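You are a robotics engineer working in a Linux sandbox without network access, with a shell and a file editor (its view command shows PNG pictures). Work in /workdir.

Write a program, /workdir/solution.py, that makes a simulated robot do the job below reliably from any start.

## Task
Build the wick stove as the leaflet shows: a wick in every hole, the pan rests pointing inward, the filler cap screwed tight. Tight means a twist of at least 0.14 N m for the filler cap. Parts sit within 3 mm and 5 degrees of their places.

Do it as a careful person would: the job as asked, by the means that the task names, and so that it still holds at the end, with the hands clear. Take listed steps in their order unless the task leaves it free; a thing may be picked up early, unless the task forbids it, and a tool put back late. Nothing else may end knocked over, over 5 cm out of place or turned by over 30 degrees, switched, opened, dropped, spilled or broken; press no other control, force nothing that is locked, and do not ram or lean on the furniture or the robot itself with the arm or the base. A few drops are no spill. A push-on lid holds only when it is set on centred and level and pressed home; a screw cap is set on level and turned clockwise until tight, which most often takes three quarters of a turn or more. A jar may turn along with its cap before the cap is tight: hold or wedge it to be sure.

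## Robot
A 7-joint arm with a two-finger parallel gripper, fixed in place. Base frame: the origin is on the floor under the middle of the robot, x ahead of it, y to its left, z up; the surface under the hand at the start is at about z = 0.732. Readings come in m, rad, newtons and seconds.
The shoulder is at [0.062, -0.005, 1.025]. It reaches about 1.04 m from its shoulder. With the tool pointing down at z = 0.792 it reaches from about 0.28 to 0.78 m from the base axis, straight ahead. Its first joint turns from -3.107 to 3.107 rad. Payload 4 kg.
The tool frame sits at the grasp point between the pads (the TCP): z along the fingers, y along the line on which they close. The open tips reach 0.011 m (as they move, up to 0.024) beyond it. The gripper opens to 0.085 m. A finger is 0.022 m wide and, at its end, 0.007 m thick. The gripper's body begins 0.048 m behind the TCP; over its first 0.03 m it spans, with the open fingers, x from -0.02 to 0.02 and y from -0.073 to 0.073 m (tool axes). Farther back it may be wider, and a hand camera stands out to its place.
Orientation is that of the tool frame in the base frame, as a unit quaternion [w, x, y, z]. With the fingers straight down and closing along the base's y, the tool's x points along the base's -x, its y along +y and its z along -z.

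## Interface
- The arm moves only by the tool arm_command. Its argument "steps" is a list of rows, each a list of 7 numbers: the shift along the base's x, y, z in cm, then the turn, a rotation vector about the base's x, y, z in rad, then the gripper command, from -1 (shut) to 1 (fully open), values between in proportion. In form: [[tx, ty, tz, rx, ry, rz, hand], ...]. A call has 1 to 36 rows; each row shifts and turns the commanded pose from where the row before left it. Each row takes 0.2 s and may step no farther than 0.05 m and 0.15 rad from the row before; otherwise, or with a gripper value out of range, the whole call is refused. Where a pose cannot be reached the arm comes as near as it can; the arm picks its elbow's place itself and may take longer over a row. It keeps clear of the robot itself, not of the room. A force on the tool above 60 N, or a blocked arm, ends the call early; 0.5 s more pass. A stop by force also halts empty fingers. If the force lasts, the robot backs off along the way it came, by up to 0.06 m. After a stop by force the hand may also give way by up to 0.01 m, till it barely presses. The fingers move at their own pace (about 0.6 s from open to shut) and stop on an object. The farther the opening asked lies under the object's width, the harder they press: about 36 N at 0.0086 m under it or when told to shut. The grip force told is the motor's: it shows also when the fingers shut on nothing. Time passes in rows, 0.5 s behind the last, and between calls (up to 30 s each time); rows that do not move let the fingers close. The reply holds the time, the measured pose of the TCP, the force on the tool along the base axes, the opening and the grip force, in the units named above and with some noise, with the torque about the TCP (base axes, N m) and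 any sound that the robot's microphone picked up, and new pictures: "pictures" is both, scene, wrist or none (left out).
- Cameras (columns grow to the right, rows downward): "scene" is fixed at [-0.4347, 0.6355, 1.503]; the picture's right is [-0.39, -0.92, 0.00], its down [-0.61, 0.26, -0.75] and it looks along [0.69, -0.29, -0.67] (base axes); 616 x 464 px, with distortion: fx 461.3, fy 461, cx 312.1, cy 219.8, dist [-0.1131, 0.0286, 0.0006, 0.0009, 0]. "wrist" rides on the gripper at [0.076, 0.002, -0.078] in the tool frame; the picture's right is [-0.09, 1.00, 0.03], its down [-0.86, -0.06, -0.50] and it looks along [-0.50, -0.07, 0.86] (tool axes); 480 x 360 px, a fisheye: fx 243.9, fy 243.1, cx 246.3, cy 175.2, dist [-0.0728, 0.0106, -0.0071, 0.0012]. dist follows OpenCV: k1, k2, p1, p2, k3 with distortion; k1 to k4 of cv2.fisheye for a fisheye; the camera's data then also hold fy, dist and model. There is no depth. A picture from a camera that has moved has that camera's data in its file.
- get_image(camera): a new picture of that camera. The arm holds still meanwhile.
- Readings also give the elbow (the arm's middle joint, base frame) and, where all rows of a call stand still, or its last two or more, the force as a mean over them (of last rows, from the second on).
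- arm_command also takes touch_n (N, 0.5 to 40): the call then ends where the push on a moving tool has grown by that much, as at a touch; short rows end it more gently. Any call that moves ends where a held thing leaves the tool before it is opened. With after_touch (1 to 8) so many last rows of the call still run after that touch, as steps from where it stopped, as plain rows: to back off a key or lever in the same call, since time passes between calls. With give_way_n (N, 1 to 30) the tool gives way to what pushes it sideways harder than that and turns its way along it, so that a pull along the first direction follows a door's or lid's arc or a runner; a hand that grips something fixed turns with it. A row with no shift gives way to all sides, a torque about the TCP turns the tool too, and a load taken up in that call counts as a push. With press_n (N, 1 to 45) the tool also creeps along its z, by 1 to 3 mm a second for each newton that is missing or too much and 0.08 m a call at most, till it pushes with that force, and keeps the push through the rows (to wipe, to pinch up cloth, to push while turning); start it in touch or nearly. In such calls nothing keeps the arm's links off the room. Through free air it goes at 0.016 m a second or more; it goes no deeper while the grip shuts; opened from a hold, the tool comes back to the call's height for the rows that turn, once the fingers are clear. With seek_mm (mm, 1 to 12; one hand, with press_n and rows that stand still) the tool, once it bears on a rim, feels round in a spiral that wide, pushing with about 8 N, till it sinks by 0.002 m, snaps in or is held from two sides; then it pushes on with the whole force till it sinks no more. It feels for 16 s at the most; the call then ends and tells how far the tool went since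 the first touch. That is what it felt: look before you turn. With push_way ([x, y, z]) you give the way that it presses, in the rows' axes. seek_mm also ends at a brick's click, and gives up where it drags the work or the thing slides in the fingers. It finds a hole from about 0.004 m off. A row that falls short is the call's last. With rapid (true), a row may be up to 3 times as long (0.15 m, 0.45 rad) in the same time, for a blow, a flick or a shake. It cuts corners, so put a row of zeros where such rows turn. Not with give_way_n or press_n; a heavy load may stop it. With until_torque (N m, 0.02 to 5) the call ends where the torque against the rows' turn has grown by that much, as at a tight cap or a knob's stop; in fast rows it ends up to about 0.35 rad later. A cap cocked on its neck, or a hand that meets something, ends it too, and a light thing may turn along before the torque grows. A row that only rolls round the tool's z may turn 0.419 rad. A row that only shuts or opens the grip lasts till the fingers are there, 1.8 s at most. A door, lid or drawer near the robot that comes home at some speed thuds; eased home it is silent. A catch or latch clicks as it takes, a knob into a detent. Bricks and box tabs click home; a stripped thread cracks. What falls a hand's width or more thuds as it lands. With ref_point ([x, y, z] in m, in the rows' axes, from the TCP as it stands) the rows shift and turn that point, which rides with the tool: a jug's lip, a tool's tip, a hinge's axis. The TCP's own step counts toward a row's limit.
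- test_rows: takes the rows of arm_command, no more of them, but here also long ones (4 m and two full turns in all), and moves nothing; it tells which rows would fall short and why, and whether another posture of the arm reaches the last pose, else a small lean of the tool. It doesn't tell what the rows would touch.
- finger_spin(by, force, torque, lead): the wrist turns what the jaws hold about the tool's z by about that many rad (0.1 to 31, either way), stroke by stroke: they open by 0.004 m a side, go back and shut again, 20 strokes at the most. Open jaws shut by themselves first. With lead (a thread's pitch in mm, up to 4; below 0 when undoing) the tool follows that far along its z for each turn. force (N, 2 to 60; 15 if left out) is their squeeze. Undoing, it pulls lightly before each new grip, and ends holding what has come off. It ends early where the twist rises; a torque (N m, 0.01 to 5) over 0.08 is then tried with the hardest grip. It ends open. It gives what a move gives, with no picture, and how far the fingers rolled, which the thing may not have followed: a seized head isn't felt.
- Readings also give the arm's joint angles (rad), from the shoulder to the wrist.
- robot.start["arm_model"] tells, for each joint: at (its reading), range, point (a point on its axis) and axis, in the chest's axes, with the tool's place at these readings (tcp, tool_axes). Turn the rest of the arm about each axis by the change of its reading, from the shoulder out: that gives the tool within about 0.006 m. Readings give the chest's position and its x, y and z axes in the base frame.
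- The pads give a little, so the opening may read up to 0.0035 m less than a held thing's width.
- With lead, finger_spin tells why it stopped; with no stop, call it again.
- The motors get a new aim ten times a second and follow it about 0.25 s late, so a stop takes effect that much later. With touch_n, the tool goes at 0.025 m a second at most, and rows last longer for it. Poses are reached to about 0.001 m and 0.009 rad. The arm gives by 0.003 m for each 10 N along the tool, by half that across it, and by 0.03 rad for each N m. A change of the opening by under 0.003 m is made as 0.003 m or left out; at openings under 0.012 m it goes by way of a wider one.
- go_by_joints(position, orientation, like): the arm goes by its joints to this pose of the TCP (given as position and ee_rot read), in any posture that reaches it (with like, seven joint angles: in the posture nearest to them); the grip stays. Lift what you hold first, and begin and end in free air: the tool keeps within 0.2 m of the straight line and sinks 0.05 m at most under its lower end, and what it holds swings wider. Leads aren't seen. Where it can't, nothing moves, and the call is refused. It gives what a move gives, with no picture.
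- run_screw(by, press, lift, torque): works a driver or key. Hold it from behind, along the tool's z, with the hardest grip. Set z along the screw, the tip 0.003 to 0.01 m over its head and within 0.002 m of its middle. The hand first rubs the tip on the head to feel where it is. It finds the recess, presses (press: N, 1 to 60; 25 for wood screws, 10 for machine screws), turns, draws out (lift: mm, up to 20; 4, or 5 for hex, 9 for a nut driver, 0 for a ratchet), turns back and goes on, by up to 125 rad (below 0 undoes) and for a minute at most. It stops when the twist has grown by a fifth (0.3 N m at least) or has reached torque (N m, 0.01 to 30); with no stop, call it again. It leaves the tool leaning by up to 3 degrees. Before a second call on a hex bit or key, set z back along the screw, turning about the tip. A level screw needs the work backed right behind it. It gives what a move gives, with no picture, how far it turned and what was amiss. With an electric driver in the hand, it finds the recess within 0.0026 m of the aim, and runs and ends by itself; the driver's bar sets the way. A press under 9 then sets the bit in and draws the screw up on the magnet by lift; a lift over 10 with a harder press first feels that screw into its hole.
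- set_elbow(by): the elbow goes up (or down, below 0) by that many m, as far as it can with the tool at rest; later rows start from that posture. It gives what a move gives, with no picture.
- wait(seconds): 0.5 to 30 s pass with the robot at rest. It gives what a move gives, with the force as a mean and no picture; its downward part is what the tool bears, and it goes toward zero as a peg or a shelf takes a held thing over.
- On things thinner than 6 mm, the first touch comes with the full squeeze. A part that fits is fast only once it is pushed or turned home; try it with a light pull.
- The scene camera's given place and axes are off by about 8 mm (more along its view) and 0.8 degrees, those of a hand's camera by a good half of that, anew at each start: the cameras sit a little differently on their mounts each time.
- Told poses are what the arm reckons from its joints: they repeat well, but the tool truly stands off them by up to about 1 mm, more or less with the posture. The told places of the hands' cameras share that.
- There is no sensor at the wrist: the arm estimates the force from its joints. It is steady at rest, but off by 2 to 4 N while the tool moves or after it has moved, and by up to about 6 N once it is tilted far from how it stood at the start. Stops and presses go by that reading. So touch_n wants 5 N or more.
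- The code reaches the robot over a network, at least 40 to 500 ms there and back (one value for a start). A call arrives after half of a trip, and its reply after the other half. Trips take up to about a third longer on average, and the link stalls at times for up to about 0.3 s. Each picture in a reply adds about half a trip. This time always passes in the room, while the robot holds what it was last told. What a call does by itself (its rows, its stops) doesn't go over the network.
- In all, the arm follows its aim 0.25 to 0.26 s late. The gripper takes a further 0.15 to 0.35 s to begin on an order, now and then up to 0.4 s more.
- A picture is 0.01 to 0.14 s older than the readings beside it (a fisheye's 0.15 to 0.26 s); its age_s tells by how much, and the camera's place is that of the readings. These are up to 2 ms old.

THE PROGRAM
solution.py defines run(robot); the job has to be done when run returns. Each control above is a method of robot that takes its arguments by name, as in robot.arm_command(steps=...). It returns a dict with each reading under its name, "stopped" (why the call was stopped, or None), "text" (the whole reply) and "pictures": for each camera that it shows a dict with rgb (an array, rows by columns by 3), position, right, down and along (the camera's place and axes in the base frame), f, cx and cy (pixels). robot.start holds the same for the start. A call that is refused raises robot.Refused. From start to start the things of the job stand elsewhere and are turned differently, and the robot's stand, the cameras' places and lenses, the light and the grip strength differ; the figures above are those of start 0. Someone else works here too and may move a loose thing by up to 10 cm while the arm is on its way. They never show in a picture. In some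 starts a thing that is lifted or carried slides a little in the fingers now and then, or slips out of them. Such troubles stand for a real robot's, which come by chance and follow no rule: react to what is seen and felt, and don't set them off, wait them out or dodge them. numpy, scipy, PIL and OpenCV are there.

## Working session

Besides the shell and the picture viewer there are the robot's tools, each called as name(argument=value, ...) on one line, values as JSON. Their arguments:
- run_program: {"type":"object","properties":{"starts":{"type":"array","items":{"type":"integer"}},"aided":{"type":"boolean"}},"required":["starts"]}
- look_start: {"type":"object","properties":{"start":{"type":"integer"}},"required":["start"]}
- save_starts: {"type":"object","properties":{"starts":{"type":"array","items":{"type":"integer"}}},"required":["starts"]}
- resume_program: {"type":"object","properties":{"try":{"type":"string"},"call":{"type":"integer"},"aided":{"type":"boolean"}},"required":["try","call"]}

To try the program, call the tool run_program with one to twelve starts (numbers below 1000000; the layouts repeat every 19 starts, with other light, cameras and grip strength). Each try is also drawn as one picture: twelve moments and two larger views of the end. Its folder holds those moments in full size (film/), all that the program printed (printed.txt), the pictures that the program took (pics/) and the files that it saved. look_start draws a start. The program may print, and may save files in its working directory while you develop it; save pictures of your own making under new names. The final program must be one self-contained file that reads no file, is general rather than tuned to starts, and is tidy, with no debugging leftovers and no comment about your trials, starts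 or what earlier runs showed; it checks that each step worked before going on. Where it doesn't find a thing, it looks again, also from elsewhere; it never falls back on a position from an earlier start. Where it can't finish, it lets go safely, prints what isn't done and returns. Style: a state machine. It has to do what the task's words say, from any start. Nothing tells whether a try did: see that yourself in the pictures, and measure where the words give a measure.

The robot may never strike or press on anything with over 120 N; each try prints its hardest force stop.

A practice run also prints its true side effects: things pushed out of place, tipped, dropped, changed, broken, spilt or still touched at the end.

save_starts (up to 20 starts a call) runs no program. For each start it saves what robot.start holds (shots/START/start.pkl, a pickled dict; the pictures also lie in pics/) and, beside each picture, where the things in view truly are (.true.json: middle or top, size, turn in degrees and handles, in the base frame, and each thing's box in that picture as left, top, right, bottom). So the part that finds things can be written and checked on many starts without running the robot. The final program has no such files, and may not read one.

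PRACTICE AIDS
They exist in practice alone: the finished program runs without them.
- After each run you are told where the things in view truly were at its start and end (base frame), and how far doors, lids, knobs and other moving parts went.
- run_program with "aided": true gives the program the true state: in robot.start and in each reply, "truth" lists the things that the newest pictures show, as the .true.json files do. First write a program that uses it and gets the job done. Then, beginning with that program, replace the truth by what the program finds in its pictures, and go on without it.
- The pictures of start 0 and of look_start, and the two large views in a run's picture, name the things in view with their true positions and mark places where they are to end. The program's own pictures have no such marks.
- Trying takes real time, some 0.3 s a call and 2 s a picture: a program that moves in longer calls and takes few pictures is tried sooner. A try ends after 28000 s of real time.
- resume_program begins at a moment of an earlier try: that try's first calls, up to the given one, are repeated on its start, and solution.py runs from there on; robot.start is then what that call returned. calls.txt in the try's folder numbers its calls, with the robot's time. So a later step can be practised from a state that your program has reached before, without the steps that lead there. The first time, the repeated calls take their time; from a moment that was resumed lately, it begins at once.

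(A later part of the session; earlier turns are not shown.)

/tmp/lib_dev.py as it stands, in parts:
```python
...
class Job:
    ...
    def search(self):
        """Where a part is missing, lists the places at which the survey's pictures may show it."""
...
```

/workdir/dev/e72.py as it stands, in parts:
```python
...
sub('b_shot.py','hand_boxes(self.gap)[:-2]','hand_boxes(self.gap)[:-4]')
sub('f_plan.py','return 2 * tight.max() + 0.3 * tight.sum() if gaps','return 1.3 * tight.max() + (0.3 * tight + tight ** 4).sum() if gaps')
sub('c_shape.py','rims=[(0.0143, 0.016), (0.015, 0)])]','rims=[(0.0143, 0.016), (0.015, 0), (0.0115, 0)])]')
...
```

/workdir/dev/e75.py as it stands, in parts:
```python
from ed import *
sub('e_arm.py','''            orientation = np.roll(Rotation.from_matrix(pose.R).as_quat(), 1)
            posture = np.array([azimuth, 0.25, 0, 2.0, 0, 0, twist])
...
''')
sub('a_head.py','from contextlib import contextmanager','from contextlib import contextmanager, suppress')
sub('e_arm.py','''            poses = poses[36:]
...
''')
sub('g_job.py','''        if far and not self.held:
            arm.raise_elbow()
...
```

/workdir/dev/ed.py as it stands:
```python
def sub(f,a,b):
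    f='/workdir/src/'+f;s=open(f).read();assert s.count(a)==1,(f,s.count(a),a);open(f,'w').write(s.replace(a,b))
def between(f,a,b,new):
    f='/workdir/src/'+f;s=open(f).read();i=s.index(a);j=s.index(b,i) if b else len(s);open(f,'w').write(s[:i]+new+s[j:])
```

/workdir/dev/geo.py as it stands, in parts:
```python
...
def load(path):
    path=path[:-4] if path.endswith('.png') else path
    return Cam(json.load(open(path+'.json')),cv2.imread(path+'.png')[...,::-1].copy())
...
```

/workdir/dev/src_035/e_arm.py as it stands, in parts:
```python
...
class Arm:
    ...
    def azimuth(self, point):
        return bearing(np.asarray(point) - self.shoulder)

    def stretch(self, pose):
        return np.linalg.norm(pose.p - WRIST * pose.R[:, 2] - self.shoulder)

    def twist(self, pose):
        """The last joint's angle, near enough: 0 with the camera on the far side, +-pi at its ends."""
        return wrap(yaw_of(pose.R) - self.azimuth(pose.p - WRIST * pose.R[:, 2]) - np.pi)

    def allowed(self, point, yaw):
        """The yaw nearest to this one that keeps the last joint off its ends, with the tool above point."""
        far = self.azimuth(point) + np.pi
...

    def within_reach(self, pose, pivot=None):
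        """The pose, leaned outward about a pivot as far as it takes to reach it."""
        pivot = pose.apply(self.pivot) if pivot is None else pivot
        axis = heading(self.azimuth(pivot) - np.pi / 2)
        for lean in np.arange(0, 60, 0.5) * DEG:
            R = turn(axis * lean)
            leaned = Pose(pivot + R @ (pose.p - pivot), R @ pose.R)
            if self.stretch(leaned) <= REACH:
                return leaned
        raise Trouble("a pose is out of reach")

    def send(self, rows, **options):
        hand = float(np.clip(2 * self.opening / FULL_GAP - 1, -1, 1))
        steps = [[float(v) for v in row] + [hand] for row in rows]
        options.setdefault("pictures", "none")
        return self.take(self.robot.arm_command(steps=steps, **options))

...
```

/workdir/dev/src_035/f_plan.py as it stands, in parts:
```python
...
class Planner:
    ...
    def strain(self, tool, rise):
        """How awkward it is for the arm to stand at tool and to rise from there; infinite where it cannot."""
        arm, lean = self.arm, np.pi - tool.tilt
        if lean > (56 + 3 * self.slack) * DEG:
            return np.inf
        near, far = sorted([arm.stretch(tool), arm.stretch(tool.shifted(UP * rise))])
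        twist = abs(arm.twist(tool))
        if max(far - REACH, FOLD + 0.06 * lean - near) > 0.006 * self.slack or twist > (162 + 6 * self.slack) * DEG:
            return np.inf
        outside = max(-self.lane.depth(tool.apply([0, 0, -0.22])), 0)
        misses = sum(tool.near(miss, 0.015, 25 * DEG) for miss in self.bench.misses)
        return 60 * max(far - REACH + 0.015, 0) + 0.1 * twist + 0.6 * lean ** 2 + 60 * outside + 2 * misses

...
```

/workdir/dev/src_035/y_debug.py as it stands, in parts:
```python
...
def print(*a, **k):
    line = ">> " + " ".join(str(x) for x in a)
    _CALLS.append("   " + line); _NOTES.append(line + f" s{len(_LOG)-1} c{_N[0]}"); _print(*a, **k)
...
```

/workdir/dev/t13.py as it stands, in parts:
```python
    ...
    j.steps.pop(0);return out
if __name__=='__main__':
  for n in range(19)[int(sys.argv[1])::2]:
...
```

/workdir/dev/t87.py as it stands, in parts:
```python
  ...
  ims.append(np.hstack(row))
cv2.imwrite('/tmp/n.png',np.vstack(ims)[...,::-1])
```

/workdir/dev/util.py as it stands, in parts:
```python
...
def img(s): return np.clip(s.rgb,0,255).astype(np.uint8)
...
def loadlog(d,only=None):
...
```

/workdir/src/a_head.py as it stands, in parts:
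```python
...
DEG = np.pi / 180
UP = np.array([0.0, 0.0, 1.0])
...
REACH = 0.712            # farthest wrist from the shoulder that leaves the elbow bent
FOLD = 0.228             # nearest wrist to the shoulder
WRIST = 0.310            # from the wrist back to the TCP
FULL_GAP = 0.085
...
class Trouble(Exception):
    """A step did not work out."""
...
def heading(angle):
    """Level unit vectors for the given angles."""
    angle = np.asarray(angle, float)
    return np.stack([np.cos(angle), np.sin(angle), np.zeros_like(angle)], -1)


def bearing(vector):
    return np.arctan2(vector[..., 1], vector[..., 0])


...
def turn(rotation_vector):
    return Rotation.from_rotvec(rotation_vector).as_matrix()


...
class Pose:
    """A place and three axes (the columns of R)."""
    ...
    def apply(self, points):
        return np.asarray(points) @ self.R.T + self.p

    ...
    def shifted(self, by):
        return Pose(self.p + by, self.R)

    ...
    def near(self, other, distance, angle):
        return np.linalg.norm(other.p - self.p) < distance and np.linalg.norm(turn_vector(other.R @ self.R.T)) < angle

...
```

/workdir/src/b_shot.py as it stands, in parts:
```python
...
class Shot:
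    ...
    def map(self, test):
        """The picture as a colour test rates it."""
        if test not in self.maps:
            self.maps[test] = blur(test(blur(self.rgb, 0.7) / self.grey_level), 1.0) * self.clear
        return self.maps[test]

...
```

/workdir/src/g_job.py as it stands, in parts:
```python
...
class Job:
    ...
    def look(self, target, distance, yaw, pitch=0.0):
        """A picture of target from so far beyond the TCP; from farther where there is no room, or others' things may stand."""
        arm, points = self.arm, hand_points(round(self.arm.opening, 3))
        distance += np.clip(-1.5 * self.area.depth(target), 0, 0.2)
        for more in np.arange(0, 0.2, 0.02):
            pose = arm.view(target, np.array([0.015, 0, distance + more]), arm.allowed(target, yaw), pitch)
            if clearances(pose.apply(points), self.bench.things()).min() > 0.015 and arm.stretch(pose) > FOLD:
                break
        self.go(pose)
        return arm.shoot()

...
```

```bash
cd /workdir; python3 - <<'E'
import pickle,numpy as np,re,collections
out,t=pickle.load(open('runs/038_start309/probe.pkl','rb'));print({k:str(v)[:200] for k,v in t.items()})
print(collections.Counter(re.sub(r'[\d.]+','#',o[-1])[:200] for o in out).most_common(6))
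for lean in (25,40,55):
  for az in (25,50,85):
    L=sorted((np.linalg.norm(o[5]),o[-1]) for o in out if o[3]==lean and o[0]==az)
    print(lean,az,' '.join('%d%s'%(s*1000,'B' if 'body' in x else 'J' if 'its end' in x else 'x' if 'short by' in x else '') for s,x in L))
E
```

```text
{'stopped': 'None', 'text': "would fall short: row 2 (row 2: the arm would meet the robot's body; short by 0.017 m and 0.0 rad; no clear posture reaches the last pose from here; it does with the tool turned by [-0.035, 0.192, 0.1", 'would fall short': "row 2 (row 2: the arm would meet the robot's body; short by 0.017 m and 0.0 rad; no clear posture reaches the last pose from here; it does with the tool turned by [-0.035, 0.192, 0.157] rad about the ", 'truth': "[{'name': 'stove tank', 'centre': [0.35, 0.485, 0.769], 'size': [0.228, 0.228, 0.08], 'yaw': -28.0, 'tilt': 0, 'foot_top_z': [0.729, 0.809]}, {'name': 'stove wick', 'centre': [0.018, 0.579, 0.764], 's", 'pictures': '{}'}
[('every row is in reach', 168), ('would fall short: row # (row #: joint # at its end (# is at the shoulder); short by # m and # rad; no clear posture reaches the last pose from here; it does with the tool turned by [#, #, #] rad about', 52), ('would fall short: row # (row #: joint # at its end (# is at the shoulder); short by # m and # rad; no clear posture reaches the last pose from here; it does with the tool turned by [-#, -#, -#] rad ab', 26), ('would fall short: row # (row #: joint # at its end (# is at the shoulder); short by # m and # rad; no clear posture reaches the last pose from here; it does with the tool turned by [-#, #, -#] rad abo', 19), ("would fall short: row # (row #: the arm would meet the robot's body; short by # m and # rad; no clear posture reaches the last pose from here; it does with the tool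 turned by [#, -#, -#] rad about the", 8), ("would fall short: row # (row #: the arm would meet the robot's body; short by # m and # rad; no clear posture reaches the last pose from here; it does with the tool turned by [-#, -#, -#] rad about th", 8)]
25 25 169J 189J 209J 216J 216J 226J 233 233 236 249 254 254 263 266 268 268 273 273 289 292 292 299 301 303 303 304 304 305 305
25 50 169J 189J 209J 216J 216J 226J 233 233J 236 249 254 254 263 266 268 268 273 273 289 292 292 299 301 303 303 304 304 305 305
25 85 169J 189J 209J 216J 216J 226J 233 233J 236 249 254 254 263 266 268 268 273 273B 289 292 292 299 301 303 303 304 304 305 305
40 25 145J 147J 158J 184J 185J 186J 198J 198J 199J 199J 218J 223J 224J 230 230J 230 230J 230 230J 252 257 257 263 263 263 264 264 264 288 288 288 298 298 299 299 303 303
40 50 145J 147J 158J 184J 185J 186J 198J 198J 199J 199J 218J 223J 224J 230 230J 230 230J 230J 230 252 257 257 263 263 263 264 264 264 288 288 288 298 298 299 299 303 303
40 85 145J 147J 158J 184J 185J 186J 198J 198B 199J 199B 218J 223J 224J 230J 230B 230J 230B 230B 230 252 257 257B 263 263 263B 264 264 264B 288 288 288B 298 298 299 299 303 303
55 25 140J 159J 166J 177J 192J 195J 195J 204J 204J 206J 215J 217J 217J 219J 219J 227 227J 227J 239 239J 246 247 247 254 254 254 264 265 265 278 278 285 285 294 294
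55 50 140J 159J 166J 177J 192J 195J 195J 204J 204J 206J 215J 217J 217J 219J 219J 227J 227 227J 239 239 246 247 247 254 254 254 264 265 265 278 278 285 285 294 294
55 85 140J 159J 166J 177J 192J 195J 195B 204J 204B 206J 215J 217J 217B 219J 219B 227J 227B 227J 239 239B 246 247 247B 254 254 254B 264 265 265B 278 278B 285 285B 294 294B
```

```bash
cd /workdir; python3 - <<'E'
import pickle,numpy as np,re,collections
out,t=pickle.load(open('runs/038_start309/probe.pkl','rb'))
L=[(o[5]+[0.062,-0.005,0],o) for o in out if np.linalg.norm(o[5])>0.235]
for w,o in sorted(L,key=lambda x:np.hypot(*x[0][:2]))[:45]:
    m=re.search(r'short by (\S+)',o[-1]);print(np.round(w*1000),round(np.hypot(*w[:2])*1000),o[:5],'B' if 'body' in o[-1] else '',m[1] if m else '')
E
for r in 012_start37 018_start101 029_start5; do grep -m1 "robot's body" runs/$r/trace.txt | cut -c1-100; done
```

```text
[-88. 154. -97.] 177 (85, 0.75, -40, 55, 0.34) B 0.096
[ 77. 163. 166.] 180 (85, 0.91, 0, 25, 0.3)  
[-49. 193. 123.] 199 (85, 0.91, -40, 40, 0.34) B 0.065
[ -4. 201. 166.] 201 (85, 0.91, -40, 25, 0.3) B 0.021
[171. 124. 166.] 211 (50, 0.91, 0, 25, 0.3)  
[-84. 194. -97.] 212 (85, 0.75, -40, 55, 0.38) B 0.055
[-84. 194. -17.] 212 (85, 0.83, -40, 55, 0.38) B 0.058
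[-84. 194.  63.] 212 (85, 0.91, -40, 55, 0.38) B 0.058
[ 30. 211. -97.] 214 (50, 0.75, -40, 55, 0.34)  
[ 80. 203. 166.] 218 (85, 0.91, 0, 25, 0.34)  
[215.  66. 166.] 225 (25, 0.91, 0, 25, 0.3)  
[ 81. 215. 123.] 230 (85, 0.91, 0, 40, 0.42)  
[ 84. 221. 123.] 236 (50, 0.91, -40, 40, 0.34)  
[-46. 233. -37.] 237 (85, 0.75, -40, 40, 0.38) B 0.01
[-46. 233.  43.] 237 (85, 0.83, -40, 40, 0.38) B 0.019
[-46. 233. 123.] 237 (85, 0.91, -40, 40, 0.38) B 0.019
[126. 202. 166.] 238 (50, 0.91, -40, 25, 0.3)  
[125. 204. -97.] 240 (25, 0.75, -40, 55, 0.34)  0.008
[ -1. 241.   6.] 241 (85, 0.75, -40, 25, 0.34)  
[ -1. 241.  86.] 241 (85, 0.83, -40, 25, 0.34)  
[ -1. 241. 166.] 241 (85, 0.91, -40, 25, 0.34)  
[-81. 234. -97.] 247 (85, 0.75, -40, 55, 0.42) B 0.017
[-81. 234. -17.] 247 (85, 0.83, -40, 55, 0.42) B 0.018
[-81. 234.  63.] 247 (85, 0.91, -40, 55, 0.42) B 0.017
[163. 187. 166.] 248 (85, 0.91, 40, 25, 0.3)  
[ 56. 242. -97.] 248 (50, 0.75, -40, 55, 0.38)  
[ 56. 242. -17.] 248 (50, 0.83, -40, 55, 0.38)  
[ 56. 242.  63.] 248 (50, 0.91, -40, 55, 0.38)  
[196. 155. 166.] 250 (50, 0.91, 0, 25, 0.34)  
[ 83. 240. -97.] 254 (85, 0.75, 0, 55, 0.5)  
[ 83. 240. -17.] 254 (85, 0.83, 0, 55, 0.5)  
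[ 83. 240.  63.] 254 (85, 0.91, 0, 55, 0.5)  
[ 84. 243.   6.] 257 (85, 0.75, 0, 25, 0.38)  
[ 84. 243.  86.] 257 (85, 0.83, 0, 25, 0.38)  
[ 84. 243. 166.] 257 (85, 0.91, 0, 25, 0.38)  
[207. 156. 166.] 259 (25, 0.91, -40, 25, 0.3)  
[178. 190. 123.] 260 (25, 0.91, -40, 40, 0.34)  
[204. 164. 123.] 262 (50, 0.91, 0, 40, 0.42)  
[251.  83. 166.] 265 (25, 0.91, 0, 25, 0.34)  
[206. 170. 123.] 267 (85, 0.91, 40, 40, 0.34)  
[ 85. 255. -37.] 268 (85, 0.75, 0, 40, 0.46)  
[ 85. 255.  43.] 268 (85, 0.83, 0, 40, 0.46)  
[ 85. 255. 123.] 268 (85, 0.91, 0, 40, 0.46)  
[237. 126. -97.] 269 (85, 0.75, 40, 55, 0.34)  
[255.  94. 166.] 272 (50, 0.91, 40, 25, 0.3)  
32 t50.3 send/follow/go/survey [-0.0339, 0.5714, 1.0234] F[-0.9, -1.1, 0.0] T[0.08, -0.07, 0.1] gap 
14 t33.6 send/follow/go/overlook/glimpse_tank [-0.3006, 0.4105, 1.0519] F[0.5, 0.6, 1.4] T[-0.18, 0.
590 t1244.9 send/follow/_follow2/go/approach [0.1598, 0.4259, 0.7995] F[0.7, -1.6, -0.7] T[0.01, 0.5
```

```bash
cd /workdir/dev; cat > /tmp/e.py <<'E'
from ed import *
sub('a_head.py','''WRIST = 0.310''','''TRUNK = (0.04, 0.28)     # the wrist cannot get behind this x while it is within this y
WRIST = 0.310''')
between('e_arm.py','    def stretch(self','    def twist(','''    def stretch(self, pose):
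        return np.linalg.norm(pose.apply(-UP * WRIST) - self.shoulder)

    def leeway(self, pose):
        """How far the wrist is from meeting the shoulder or the robot's trunk."""
        x, y, _ = pose.apply(-UP * WRIST)
        return min(self.stretch(pose) - FOLD, max(x - TRUNK[0], abs(y) - TRUNK[1]))

''')
sub('e_arm.py','self.azimuth(pose.p - WRIST * pose.R[:, 2])','self.azimuth(pose.apply(-UP * WRIST))')
between('e_arm.py','    def within_reach(self','    def send(','''    def within_reach(self, pose, pivot=None):
        """The pose, turned about a pivot as far as it takes to reach it: outward if it is far, upright if it is near."""
        pivot = pose.apply(self.pivot) if pivot is None else pivot
        far = self.stretch(pose) > REACH
        axis = heading((self.azimuth(pivot) - np.pi / 2) if far else (bearing(pose.R[:, 2]) + np.pi / 2))
        for lean in np.arange(0, 60 * DEG if far else np.pi - pose.tilt + 1e-6, 0.5 * DEG):
            R = turn(axis * lean)
            leaned = Pose(pivot + R @ (pose.p - pivot), R @ pose.R)
            if self.stretch(leaned) <= REACH and self.leeway(leaned) > 0.01:
                break
        if self.stretch(leaned) > REACH:
            raise Trouble("a pose is out of reach")
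        return leaned

''')
between('f_plan.py','''        near, far = sorted(''','''            return np.inf
        outside''','''        ends = tool, tool.shifted(UP * rise)
        far, leeway, twist = max(map(arm.stretch, ends)), min(map(arm.leeway, ends)), abs(arm.twist(tool))
        if max(far - REACH, 0.04 * lean - leeway) > 0.006 * self.slack or twist > (162 + 6 * self.slack) * DEG:
''')
sub('g_job.py','arm.stretch(pose) > FOLD','arm.leeway(pose) > 0')
E
python3 -c "import sys;sys.path.insert(0,'.');exec(open('/tmp/e.py').read())"
cat > t88.py <<'E'
from t13 import *
ims=[]
def shot(d,i):
    f=f'../runs/{d}/log{i//110 or ""}.pkl';log=pickle.load(open(f,'rb'))[1];pickle.dump((None,[log[i%110]]),open('/tmp/_one.pkl','wb'));return loadlog('',only='/tmp/_one.pkl')[0]
if __name__=='__main__':
  for a in sys.argv[1:]:
    d,ii=a.split(':')
    for i in map(int,ii.split(',')):
        s=shot(d,i);im=img(s)[40:320,90:390].copy();cv2.putText(im,f'{d[-3:]}:{i} {s.tag[:14]}',(2,14),0,0.5,(255,0,255),1);ims.append(im)
  ims+=[ims[0]*0]*(-len(ims)%4)
  cv2.imwrite('/tmp/n.png',np.vstack([np.hstack(ims[k:k+4]) for k in range(0,len(ims),4)])[...,::-1])
E
python3 t88.py 037_start300:87,88,92 037_start304:175,176,244 037_start311:37 037_start309:68,69,87 037_start305:352,353; grep "filler cap" ../runs/037_start309/notes.txt | sed -n 1,32p | grep -v survey | cut -c1-130; grep -n "wick 7: \(plan\|locate\|stage\)" ../runs/037_start304/notes.txt | cut -c1-130
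```

```text
filler cap: cal s7 c17 0.10 err -0.4 0.2 -0.2 tilt 0.0/0 yaw -0.4
filler cap: plan s19 c43 1.01 0.00 0.00 30.00
filler cap: locate s20 c45 0.65 0.90
>> filler cap, pick: the part is not in the fingers s20 c49
filler cap: tank s21 c55 0.62 449.35 err -0.1 -0.0 -0.2 tilt 0.0/0 yaw -0.3
183:wick 7: plan s157 c550 2.26 4.00 4.00 12.00
184:wick 7: locate s158 c552 0.51 0.87 err 0.3 -0.3 -0.1 tilt 0.0/0
200:wick 7: stage s175 c601 12.76 -0.29 -0.24 0.01 90.00
201:wick 7: plan s175 c601 6.22 90.00 15.00 58.00
202:wick 7: locate s176 c603 0.00 0.65 err 0.0 0.3 -0.3 tilt 90.0/90
217:wick 7: stage s193 c640 12.81 -0.29 -0.24 0.01 90.00
218:wick 7: plan s193 c640 6.27 90.00 15.00 58.00
219:wick 7: locate s194 c642 0.00 0.65 err -0.1 -0.0 -0.3 tilt 90.0/90
280:wick 7: stage s278 c832 12.77 -0.29 -0.24 0.01 90.00
281:wick 7: plan s278 c832 6.24 90.00 15.00 58.00
282:wick 7: locate s279 c834 0.00 0.65 err -0.3 -0.1 -0.3 tilt 90.0/90
297:wick 7: stage s296 c871 12.77 -0.29 -0.24 0.01 90.00
298:wick 7: plan s296 c871 6.24 90.00 15.00 58.00
299:wick 7: locate s297 c873 0.00 0.65 err -0.3 0.3 -0.3 tilt 90.0/90
370:wick 7: stage s382 c1066 12.75 -0.29 -0.24 0.01 90.00
371:wick 7: plan s382 c1066 6.21 90.00 15.00 58.00
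372:wick 7: locate s383 c1068 0.00 0.65 err -0.4 -0.1 -0.3 tilt 90.0/90
387:wick 7: stage s400 c1105 12.81 -0.29 -0.24 0.01 90.00
388:wick 7: plan s400 c1105 6.27 90.00 15.00 58.00
389:wick 7: locate s401 c1107 0.00 0.65 err -0.0 0.2 -0.3 tilt 90.0/90
418:wick 7: stage s435 c1183 12.64 -0.29 -0.24 0.01 90.00
419:wick 7: plan s435 c1183 6.11 90.00 15.00 58.00
420:wick 7: locate s436 c1185 0.00 0.65 err -0.1 -0.2 -0.3 tilt 90.0/90
```

View /tmp/n.png

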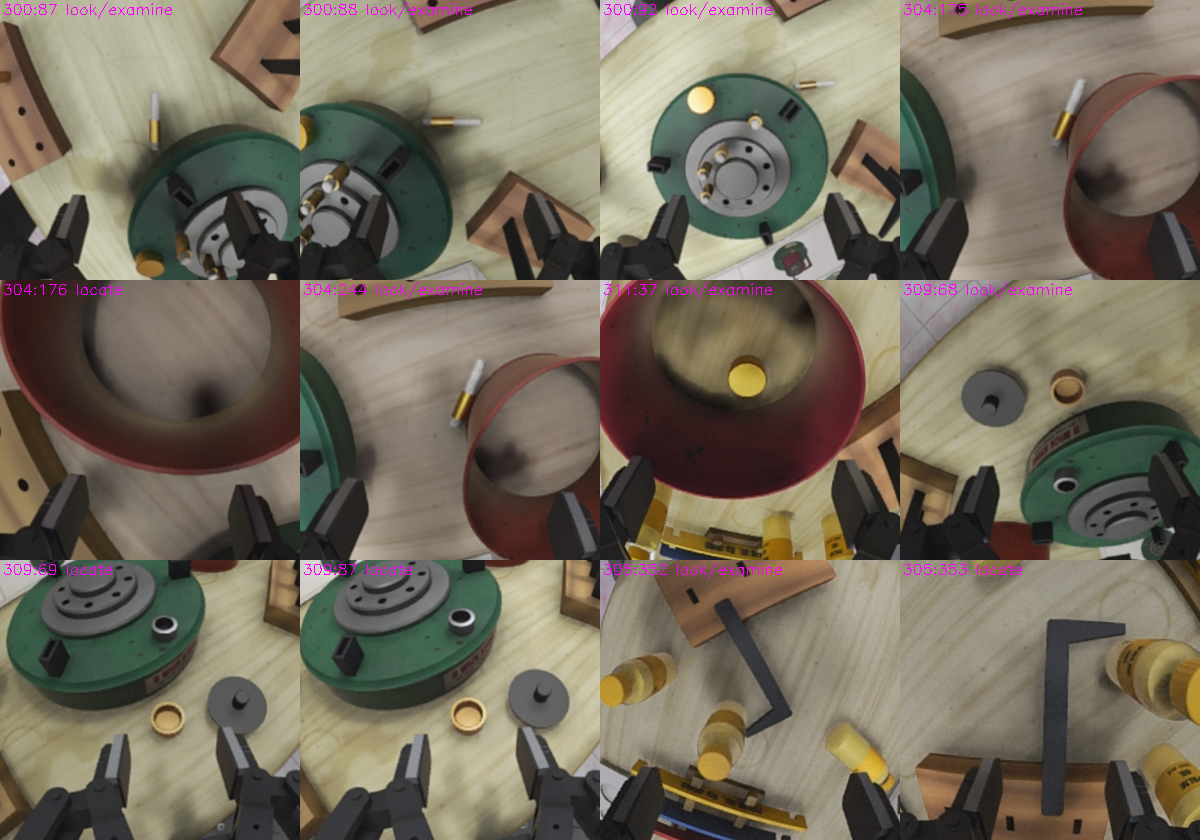

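```bash
cd /workdir && ls && wc -l src/* && cat build.sh && diff -r dev/src_035 src | head -400
```

```text
build.sh
dev
pics
runs
shots
solution.py
src
start0
   161 src/a_head.py
   212 src/b_shot.py
   260 src/c_shape.py
   295 src/d_find.py
   160 src/e_arm.py
   341 src/f_plan.py
   660 src/g_job.py
    61 src/y_debug.py
  2150 total
#!/bin/bash
# ./build.sh [scenario]  -> dev build;  ./build.sh final -> tidy build
cd /workdir
python3 - "$1" <<'P'
import glob,sys,re
mode=sys.argv[1]
src='\n\n'.join(open(f).read().strip('\n')+'\n' for f in sorted(glob.glob('src/[a-g]_*.py')))
if mode=='final': src=re.sub(r'(?m)^ *note\(.*\n','',src)
else: src+=open('src/y_debug.py').read()+(open(f'dev/scen_{mode}.py').read() if mode else '')
open('solution.py','w').write(src)
P
python3 -m pyflakes solution.py 2>/dev/null; python3 -c "import solution"
diff -r dev/src_035/a_head.py src/a_head.py
7a8
> from copy import copy
26a28
> TRUNK = (0.04, 0.28)     # the wrist cannot get behind this x while it is within this y
diff -r dev/src_035/b_shot.py src/b_shot.py
43a44,49
>     def moved_to(self, tool):
>         """The picture as if taken with the tool at another pose, which is true of whatever the hand holds."""
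>         twin = copy(self)
>         twin.tool, twin.camera = tool, tool @ self.tool.inverse() @ self.camera
>         return twin
> 
70,72c76,79
<                 corners = np.stack(np.meshgrid([x0, x1], np.linspace(y0, y1, 4), [z0, z1]), -1).reshape(-1, 3)
<                 outline = cv2.convexHull(self.project(self.tool.apply(corners)).round().astype(np.int32))
<                 cv2.fillConvexPoly(mask, outline, 0)
---
>                 cuts = np.linspace(y0, y1, 5)
>                 for span in zip(cuts, cuts[1:]):
>                     corners = self.tool.apply(list(product((x0, x1), span, (z0, z1))))
>                     cv2.fillConvexPoly(mask, cv2.convexHull(self.project(corners).round().astype(np.int32)), 0)
diff -r dev/src_035/c_shape.py src/c_shape.py
179c179,180
< WICK = Kind("wick", [Ring(0.004, 0.0505, 0.058), Ring(0.0058, 0.028, 0.0505), Ring(0.004, 0, 0.028)],
---
> WICK = Kind("wick", [Ring(0.004, 0.0505, 0.058), Ring(0.0058, 0.028, 0.0505), Ring(0.004, 0.0028, 0.028),
>                      Ring(0.002, 0, 0.0028, rims=[(0.002, 0)])],
diff -r dev/src_035/d_find.py src/d_find.py
230a231,251
> def fit_slipped(part, contact, shots, others, swings):
>     """The pose of a round part that has slid or swung about contact in the fingers; None if the pictures show neither."""
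>     axis, doubt = shots[0].tool.R[:, 1], len(shots) ** -0.5
>     enough = 0.8 * Match(part.kind, part.pose, shots, others, held=True).weight + 1e-9
> 
>     def fit(slide, swing):
>         guess = Pose(contact - UP * slide, turn(axis * swing)) @ part.pose.shifted(-contact)
>         free = np.vstack([freedom(0.0005, 0.0007, 0.006), np.r_[0, 0, 0, 0.03 * bool(swing) * axis]])
>         match = Match(part.kind, guess, shots, others, held=True)
>         pose, score = match.best(free, contact, rounds=4, count=64, caution=0.005)
>         return score * min(match.weight / enough, 1), pose      # seen end on, a part has too few edges to count
> 
>     slides = [fit(slide, 0) for slide in np.arange(0, 0.025, 0.002)]
>     still, (sliding, slid) = slides[0][0], best_of(slides)[0]
>     for swinging, swung in best_of([fit(0, swing * DEG) for swing in swings], 1):
>         if swinging > max(still + 0.06 * doubt, sliding + 0.03 * doubt):
>             return swung
>     slide = part.pose.p[2] - slid.p[2]
>     return part.pose.shifted(-UP * (slide - 0.001)) if slide > 0.003 and sliding > still + 5 * slide * doubt else None
> 
> 
diff -r dev/src_035/e_arm.py src/e_arm.py
22c22,27
<         return np.linalg.norm(pose.p - WRIST * pose.R[:, 2] - self.shoulder)
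---
>         return np.linalg.norm(pose.apply(-UP * WRIST) - self.shoulder)
> 
>     def leeway(self, pose):
>         """How far the wrist is from meeting the shoulder or the robot's trunk."""
>         x, y, _ = pose.apply(-UP * WRIST)
>         return min(self.stretch(pose) - FOLD, max(x - TRUNK[0], abs(y) - TRUNK[1]))
26c31
<         return wrap(yaw_of(pose.R) - self.azimuth(pose.p - WRIST * pose.R[:, 2]) - np.pi)
---
>         return wrap(yaw_of(pose.R) - self.azimuth(pose.apply(-UP * WRIST)) - np.pi)
34c39
<         """The pose, leaned outward about a pivot as far as it takes to reach it."""
---
>         """The pose, turned about a pivot as far as it takes to reach it: outward if it is far, upright if it is near."""
36,37c41,43
<         axis = heading(self.azimuth(pivot) - np.pi / 2)
<         for lean in np.arange(0, 60, 0.5) * DEG:
---
>         far = self.stretch(pose) > REACH
>         axis = heading((self.azimuth(pivot) - np.pi / 2) if far else (bearing(pose.R[:, 2]) + np.pi / 2))
>         for lean in np.arange(0, 60 * DEG if far else np.pi - pose.tilt + 1e-6, 0.5 * DEG):
40,42c46,50
<             if self.stretch(leaned) <= REACH:
<                 return leaned
<         raise Trouble("a pose is out of reach")
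---
>             if self.stretch(leaned) <= REACH and self.leeway(leaned) > 0.01:
>                 break
>         if self.stretch(leaned) > REACH:
>             raise Trouble("a pose is out of reach")
>         return leaned
diff -r dev/src_035/f_plan.py src/f_plan.py
235,237c235,237
<         near, far = sorted([arm.stretch(tool), arm.stretch(tool.shifted(UP * rise))])
<         twist = abs(arm.twist(tool))
<         if max(far - REACH, FOLD + 0.06 * lean - near) > 0.006 * self.slack or twist > (162 + 6 * self.slack) * DEG:
---
>         ends = tool, tool.shifted(UP * rise)
>         far, leeway, twist = max(map(arm.stretch, ends)), min(map(arm.leeway, ends)), abs(arm.twist(tool))
>         if max(far - REACH, 0.04 * lean - leeway) > 0.006 * self.slack or twist > (162 + 6 * self.slack) * DEG:
diff -r dev/src_035/g_job.py src/g_job.py
12a13
>     GAUGE = auto()
41a43
>         self.gauged = False  # whether that pose has been checked against several pictures
100c102
<             if clearances(pose.apply(points), self.bench.things()).min() > 0.015 and arm.stretch(pose) > FOLD:
---
>             if clearances(pose.apply(points), self.bench.things()).min() > 0.015 and arm.leeway(pose) > 0:
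372a375
>         self.gauged = False
393,421c396,404
<     def let_slide(self, by):
<         """Takes note that the part hangs so much lower in the fingers."""
<         self.held = self.held.shifted(-by * self.arm.pose.R[2])
< 
<     def track(self, shot):
<         """Checks the grip, and follows an upright, round part where the picture shows that it has slid or swung."""
<         self.check_grip()
<         tool, kind, pose = self.arm.pose, self.step.kind, self.arm.pose @ self.held
<         note("track", pose, kind=kind)
<         if kind is REST or not pose.stands:
<             return
<         contact, axis = pose.apply(self.grip.contact), tool.R[:, 1]
< 
<         def fit(slide, swing):
<             guess = Pose(contact - UP * slide, turn(axis * swing)) @ pose.shifted(-contact)
<             free = np.vstack([freedom(0.0005, 0.0007, 0.006), np.r_[0, 0, 0, 0.03 * bool(swing) * axis]])
<             match = Match(kind, guess, [shot], self.bench.things(), held=True)
<             return match.best(free, contact, rounds=4, count=64, caution=0.005)[::-1]
< 
<         slides = [fit(slide, 0) for slide in np.arange(0, 0.025, 0.002)]
<         still, (sliding, slid) = slides[0][0], best_of(slides)[0]
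<         swinging, swung = best_of([fit(0, swing * DEG) for swing in (-24, -16, -10, -5, 5, 10, 16, 24)])[0]
<         slide = pose.p[2] - slid.p[2]
<         if swinging > max(still + 0.06, sliding + 0.03):
<             self.held = tool.inverse() @ swung
<             note("slid round", swung, swinging - still, kind=kind)
<         elif slide > 0.003 and sliding > still + 5 * slide:
<             self.let_slide(slide - 0.001)
<             note("slid", slid, sliding - still, kind=kind)
---
>     def slip(self, shots, swings=(-24, -16, -10, -5, 5, 10, 16, 24)):
>         """A round part's new pose in the tool frame, where the pictures show that it has slipped; else None."""
>         tool = self.arm.pose
>         part = Thing(self.step.kind, tool @ self.held)
>         shots = [shot.moved_to(tool) for shot in shots]
>         pose = fit_slipped(part, part.pose.apply(self.grip.contact), shots, self.bench.things(), swings)
>         note("track", part.pose, kind=part.kind)
>         note("slid", pose, len(shots), *(1000 * (pose.p - part.pose.p)), kind=part.kind) if pose else 0
>         return pose and tool.inverse() @ pose
452c435,437
<             self.track(shot)
---
>             self.check_grip()
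>             if step.kind is not REST and step.seat.stands and not self.gauged and (self.setbacks or self.slip([shot])):
>                 return State.GAUGE
462a448,459
>     def gauge(self):
>         """Finds how a round part hangs in the fingers, from pictures of it against different backgrounds."""
>         arm, shots = self.arm, []
>         for offset in [*circle(0.03, 0.03, 4), UP * 0.03]:
>             pose = arm.within_reach(self.over_seat(self.step.hover).shifted(offset))
>             if len(shots) < 4 and self.planner().crowding(pose, arm.gap) < 1:
>                 self.go(pose)
>                 shots.append(arm.shoot())
>         self.check_grip()
>         self.held, self.gauged = self.slip(shots or [arm.shoot()]) or self.held, True
>         return State.CARRY
> 
492,495c489,491
<         if self.above_seat() > 0.003 and self.step.kind is not REST:
<             self.track(self.arm.shoot())
<         elif self.above_seat() > self.step.entry + 0.0025:
<             self.let_slide(self.above_seat() - self.step.entry)
---
>         early = self.above_seat() - self.step.entry
>         if self.step.kind is REST and early > 0.0025:
>             self.held = self.held.shifted(-early * self.arm.pose.R[2])
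497,498c493,494
<         if not self.arm.pose.near(self.over_seat(0), np.inf, 4 * DEG):
<             raise Trouble("the part has swung in the fingers")
---
>         if self.step.kind in TUBES + DISCS and self.above_seat() > 0.003:
>             self.held = self.slip([self.arm.shoot()], swings=()) or self.held
503d498
<         pecks, spirals, play = 14, [0], 0.0006 if self.step.kind is REST else 0.0011
505c500,502
<             pecks, spirals = (30, []) if self.by_edges else (8, [0, 0.006, -0.005])
---
>             play, pecks, spirals = (0.0006, 30, []) if self.by_edges else (0.0006, 8, [0, 0.006, -0.005])
>         else:
>             play, pecks, spirals = (0.0011, 12, [0]) if self.gauged else (0.0011, 5, [])
627a625
>             self.gauged = False
```

```bash
cd /workdir && cat src/a_head.py src/e_arm.py
```

```text
"""Builds the wick stove in the leaflet's order.

Filler cap, eight wicks, wide sleeve, narrow sleeve, flame spreader, wind shield, three pan rests.
Lengths are in m and angles in rad. The heights of the parts count from the surface they stand on.
"""
from collections import Counter
from contextlib import contextmanager, suppress
from copy import copy
from dataclasses import dataclass, replace
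from enum import Enum, auto
from functools import cache, cached_property, partial
from itertools import chain, product

import cv2
import numpy as np
from scipy.optimize import least_squares, linear_sum_assignment
from scipy.spatial import ConvexHull
from scipy.spatial.transform import Rotation

DEG = np.pi / 180
UP = np.array([0.0, 0.0, 1.0])

# The robot
BENCH_GUESS = 0.731
ALOFT = BENCH_GUESS + 0.33   # a height at which the tool is clear of everything
REACH = 0.712            # farthest wrist from the shoulder that leaves the elbow bent
FOLD = 0.228             # nearest wrist to the shoulder
TRUNK = (0.04, 0.28)     # the wrist cannot get behind this x while it is within this y
WRIST = 0.310            # from the wrist back to the TCP
FULL_GAP = 0.085
LIFT = 0.036             # straight up, to get a part out of its rack

# The tank: round steps as (radius, top), and its fittings
BODY, SEAT, PLATE, BOSS = (0.114, 0.050), (0.064, 0.062), (0.0455, 0.070), (0.025, 0.080)
HOLE_RING, HOLE_RADIUS = 0.036, 0.0042
FITTING_RING = 0.0942    # the neck lies on the tank's x axis, the sockets between
NECK_TOP, SOCKET_TOP = 0.066, 0.078
SOCKET_ANGLES = np.array([60, 180, 300]) * DEG
LEAD = 0.0027            # of the neck's thread
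CAP_DOWN = 0.0535        # the height of the cap's rim when it is screwed home
CAP_TWIST = 0.22         # N m


class Trouble(Exception):
    """A step did not work out."""


# ---------------------------------------------------------------- geometry

def wrap(angle):
    return (angle + np.pi) % (2 * np.pi) - np.pi


def heading(angle):
    """Level unit vectors for the given angles."""
    angle = np.asarray(angle, float)
    return np.stack([np.cos(angle), np.sin(angle), np.zeros_like(angle)], -1)


def bearing(vector):
    return np.arctan2(vector[..., 1], vector[..., 0])


def level_distance(a, b):
    return np.linalg.norm((np.asarray(a) - b)[..., :2], axis=-1)


def at_height(point, z):
    return np.array([point[0], point[1], z])


def turn(rotation_vector):
    return Rotation.from_rotvec(rotation_vector).as_matrix()


def turn_vector(matrix):
    return Rotation.from_matrix(matrix).as_rotvec()


def pointing_down(yaw, pitch=0.0, roll=0.0):
    """Tool axes with the camera looking toward yaw; pitch swings the fingertips that way too."""
    return turn(UP * yaw) @ turn([0, -pitch, 0]) @ turn([roll, 0, 0]) @ np.diag([-1.0, 1.0, -1.0])


def yaw_of(axes):
    """The turn about the vertical that is left when the tool's lean is taken out."""
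    q = Rotation.from_matrix(axes @ np.diag([-1.0, 1.0, -1.0])).as_quat()
    return wrap(2 * np.arctan2(q[2], q[3]))


class Pose:
    """A place and three axes (the columns of R)."""

    def __init__(self, p, R=None):
        self.p = np.array(p, float)
        self.R = np.eye(3) if R is None else np.array(R, float)

    def __matmul__(self, other):
        return Pose(self.p + self.R @ other.p, self.R @ other.R)

    def inverse(self):
        return Pose(-self.R.T @ self.p, self.R.T)

    def apply(self, points):
        return np.asarray(points) @ self.R.T + self.p

    def local(self, points):
        return (np.asarray(points) - self.p) @ self.R

    def shifted(self, by):
        return Pose(self.p + by, self.R)

    def raised_to(self, z):
        return Pose(at_height(self.p, z), self.R)

    def near(self, other, distance, angle):
        return np.linalg.norm(other.p - self.p) < distance and np.linalg.norm(turn_vector(other.R @ self.R.T)) < angle

    @property
    def yaw(self):
        return bearing(self.R[:, 0])

    @property
    def tilt(self):
        return np.arccos(np.clip(self.R[2, 2], -1, 1))

    @property
    def stands(self):
        return self.tilt < 15 * DEG


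def upright(p, yaw=0.0):
    return Pose(p, turn(UP * yaw))


def tool_pose(reply):
    w, x, y, z = reply["ee_rot"]
    return Pose(reply["position"], Rotation.from_quat([x, y, z, w]).as_matrix())


def tip_reach(gap):
    """How far the fingertips stand beyond the TCP at this opening."""
    return np.interp(gap, [0, 0.022, 0.05, 0.068, 0.085], [0.024, 0.0235, 0.0205, 0.0167, 0.011])


def hand_boxes(gap):
    """The hand as boxes in the tool frame: rows of (x0, x1, y0, y1, z0, z1)."""
    tip, half = tip_reach(gap), gap / 2
    flare = min(half + 0.034, 0.075)
    finger = [(-0.011, 0.011, half, half + 0.007, tip - 0.038, tip),
              (-0.008, 0.008, half, half + 0.012, tip - 0.038, tip - 0.008),
              (-0.018, 0.018, half * 0.8, half + 0.015, tip - 0.05, tip - 0.035),
              (-0.015, 0.015, half * 0.6, flare, tip - 0.06, tip - 0.04),
              (-0.018, 0.018, half * 0.3, (flare + 0.075) / 2, -0.06, tip - 0.055)]
    other = [(x0, x1, -y1, -y0, z0, z1) for x0, x1, y0, y1, z0, z1 in finger]
    palm = [(-0.02, 0.02, -0.075, 0.075, -0.10, -0.048)]
    body = [(-0.042, 0.042, -0.044, 0.044, -0.26, -0.088), (-0.058, -0.03, -0.02, 0.02, -0.12, -0.075)]
    cameras = [(0.045, 0.11, -0.025, 0.025, -0.14, -0.067), (0.04, 0.08, -0.048, 0.048, -0.165, -0.133)]
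    return np.array(finger + other + palm + body + cameras)


# ---------------------------------------------------------------- the arm

class Arm:
    """Moves the tool between poses and keeps the newest readings."""

    def __init__(self, robot):
        self.robot = robot
        self.shoulder = np.array(robot.start["chest position"]) + robot.start["arm_model"]["point"][1]
        self.mount, self.white = np.zeros(6), np.ones(3)
        self.pivot = np.zeros(3)     # in the tool frame: what stays on its way when the tool has to lean
        self.opening = FULL_GAP
        self.take(robot.start)

    def take(self, reply):
        self.reply, self.pose, self.gap = reply, tool_pose(reply), reply["finger_gap"]
        return reply

    def azimuth(self, point):
        return bearing(np.asarray(point) - self.shoulder)

    def stretch(self, pose):
        return np.linalg.norm(pose.apply(-UP * WRIST) - self.shoulder)

    def leeway(self, pose):
        """How far the wrist is from meeting the shoulder or the robot's trunk."""
        x, y, _ = pose.apply(-UP * WRIST)
        return min(self.stretch(pose) - FOLD, max(x - TRUNK[0], abs(y) - TRUNK[1]))

    def twist(self, pose):
        """The last joint's angle, near enough: 0 with the camera on the far side, +-pi at its ends."""
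        return wrap(yaw_of(pose.R) - self.azimuth(pose.apply(-UP * WRIST)) - np.pi)

    def allowed(self, point, yaw):
        """The yaw nearest to this one that keeps the last joint off its ends, with the tool above point."""
        far = self.azimuth(point) + np.pi
        return far + np.clip(wrap(yaw - far), -150 * DEG, 150 * DEG)

    def within_reach(self, pose, pivot=None):
        """The pose, turned about a pivot as far as it takes to reach it: outward if it is far, upright if it is near."""
        pivot = pose.apply(self.pivot) if pivot is None else pivot
        far = self.stretch(pose) > REACH
        axis = heading((self.azimuth(pivot) - np.pi / 2) if far else (bearing(pose.R[:, 2]) + np.pi / 2))
        for lean in np.arange(0, 60 * DEG if far else np.pi - pose.tilt + 1e-6, 0.5 * DEG):
            R = turn(axis * lean)
            leaned = Pose(pivot + R @ (pose.p - pivot), R @ pose.R)
            if self.stretch(leaned) <= REACH and self.leeway(leaned) > 0.01:
                break
        if self.stretch(leaned) > REACH:
            raise Trouble("a pose is out of reach")
        return leaned

    def send(self, rows, **options):
        hand = float(np.clip(2 * self.opening / FULL_GAP - 1, -1, 1))
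        steps = [[float(v) for v in row] + [hand] for row in rows]
        options.setdefault("pictures", "none")
        return self.take(self.robot.arm_command(steps=steps, **options))

    def rest(self, rows, **options):
        return self.send(np.zeros((rows, 6)), **options)

    def grip(self, opening):
        self.opening = opening
        return self.rest(4)

    def raise_elbow(self):
        """Brings back an elbow that has wandered off to the side."""
        if abs(self.reply["joint angles"][2]) > 0.7:
            self.take(self.robot.set_elbow(by=0.2))

    def unwind(self):
        """Turns back a wrist that has flipped over in a strong lean: aloft, with the hand in line with the forearm."""
        *_, roll, bend, twist = self.reply["joint angles"]
        if abs(roll) > np.pi / 2 and bend < 0:
            azimuth, twist = self.azimuth(self.pose.p), -np.sign(twist) * np.pi / 2
            pose = Pose(at_height(self.shoulder + 0.6 * heading(azimuth), ALOFT),
                        turn(50 * DEG * heading(azimuth - np.pi / 2)) @ pointing_down(azimuth + np.pi + twist))
            self.follow(self.route(pose, ALOFT))
            self.raise_elbow()
            orientation = np.roll(Rotation.from_matrix(pose.R).as_quat(), 1).tolist()
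            posture = np.array([azimuth, 0.25, 0, 2.0, 0, 0, twist]).tolist()
            with suppress(self.robot.Refused):
                self.take(self.robot.go_by_joints(position=pose.p.tolist(), orientation=orientation, like=posture))

    def rows_through(self, poses):
        return [np.r_[(b.p - a.p) * 100, turn_vector(b.R @ a.R.T)] for a, b in zip([self.pose] + poses, poses)]

    def line(self, goal, step=0.02, **options):
        """One call along the straight line to goal. Tells why it stopped early, if it did."""
        shift, spin = goal.p - self.pose.p, turn_vector(goal.R @ self.pose.R.T)
        count = int(np.clip(np.ceil(max(np.linalg.norm(shift) / step, np.linalg.norm(spin) / 0.1)), 1, 36))
        return self.send([np.r_[shift * 100, spin] / count] * count, **options)["stopped"]

    def settle(self, goal, within=0.0005):
        """Small moves until the tool stands at goal."""
        for _ in range(4):
            if (np.linalg.norm((goal.p - self.pose.p) * [1, 1, 0.5]) < within
                    and np.linalg.norm(turn_vector(goal.R @ self.pose.R.T)) < 0.006):
                break
            if self.line(goal):
                raise Trouble("the arm was stopped: " + self.reply["stopped"])

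    def sweep(self, start, twist, goal):
        """Poses on the way round the shoulder, with the wrist turning the way that its range allows."""
        def describe(pose, twist):
            azimuth, yaw = self.azimuth(pose.p), yaw_of(pose.R)
            relative = twist + wrap(yaw - azimuth - np.pi - twist)
            lean = turn_vector(turn(-UP * azimuth) @ pose.R @ pointing_down(yaw).T @ turn(UP * azimuth))
            return np.r_[azimuth, level_distance(pose.p, self.shoulder), pose.p[2], relative, lean]
        a, b = describe(start, twist), describe(goal, self.twist(goal))
        span = max(np.linalg.norm((b - a)[:3] * [max(a[1], b[1]), 1, 1]) / 0.01,
                   (abs((b - a)[0] + (b - a)[3]) + np.linalg.norm((b - a)[4:])) / 0.03)
        poses = []
        for t in np.linspace(0, 1, int(span) + 2)[1:]:
            azimuth, radius, z, relative, *lean = a + (b - a) * t
            R = turn(UP * azimuth) @ turn(lean) @ pointing_down(relative + np.pi)
            poses.append(self.within_reach(Pose(at_height(self.shoulder + radius * heading(azimuth), z), R)))
        return poses

    def route(self, goal, height):
        """Closely spaced poses: up to height, round to above goal, and down to it."""
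        twist = self.twist(self.pose)
        twist += 2 * np.pi * round((self.reply["joint angles"][6] - twist) / (2 * np.pi))
        top = max(height, min(self.pose.p[2], goal.p[2]))
        first, second = self.pose.raised_to(max(top, self.pose.p[2])), goal.raised_to(max(top, goal.p[2]))
        up = [self.within_reach(self.pose.raised_to(z)) for z in np.arange(self.pose.p[2], first.p[2], 0.01)[1:]]
        down = [self.within_reach(goal.raised_to(z)) for z in np.arange(goal.p[2], second.p[2], 0.01)[::-1]]
        return up, self.sweep(first, twist, second), down

    def follow(self, route):
        poses, last = [], self.pose
        for leg in route:
            for pose, following in zip(leg, leg[1:] + [None]):
                if (following is None or np.linalg.norm(following.p - last.p) > 0.042
                        or np.linalg.norm(turn_vector(following.R @ last.R.T)) > 0.135):
                    poses.append(pose)
                    last = pose
        while poses:
            if not self.pose.near(poses[0], 0.049, 0.147):
                self.line(poses[0])
            stopped = self.send(self.rows_through(poses[:36]))["stopped"]
            if stopped:
                raise Trouble("the arm was stopped: " + stopped)
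            lags = [np.linalg.norm(self.rows_through([pose])[0] * [1, 1, 1, 30, 30, 30]) for pose in poses[:36]]
            poses = poses[1 + np.flatnonzero(lags < np.min(lags) + 1)[-1]:]
        if not self.pose.near(last, 0.006, 0.04):
            self.line(last)
            if not self.pose.near(last, 0.01, 0.06):
                raise Trouble("the arm fell short")

    def view(self, target, aim, yaw, pitch=0.0, roll=0.0):
        """The tool's pose that has target at aim, a point in the tool frame."""
        R = pointing_down(yaw, pitch, roll)
        return self.within_reach(Pose(target - R @ aim, R), target)

    def shoot(self):
        """A picture by the hand's camera, once the hand is at rest."""
        reply = self.rest(1, pictures="wrist")
        return Shot(reply["pictures"]["wrist"], self.pose, self.gap, self.white).correct(self.mount)
```

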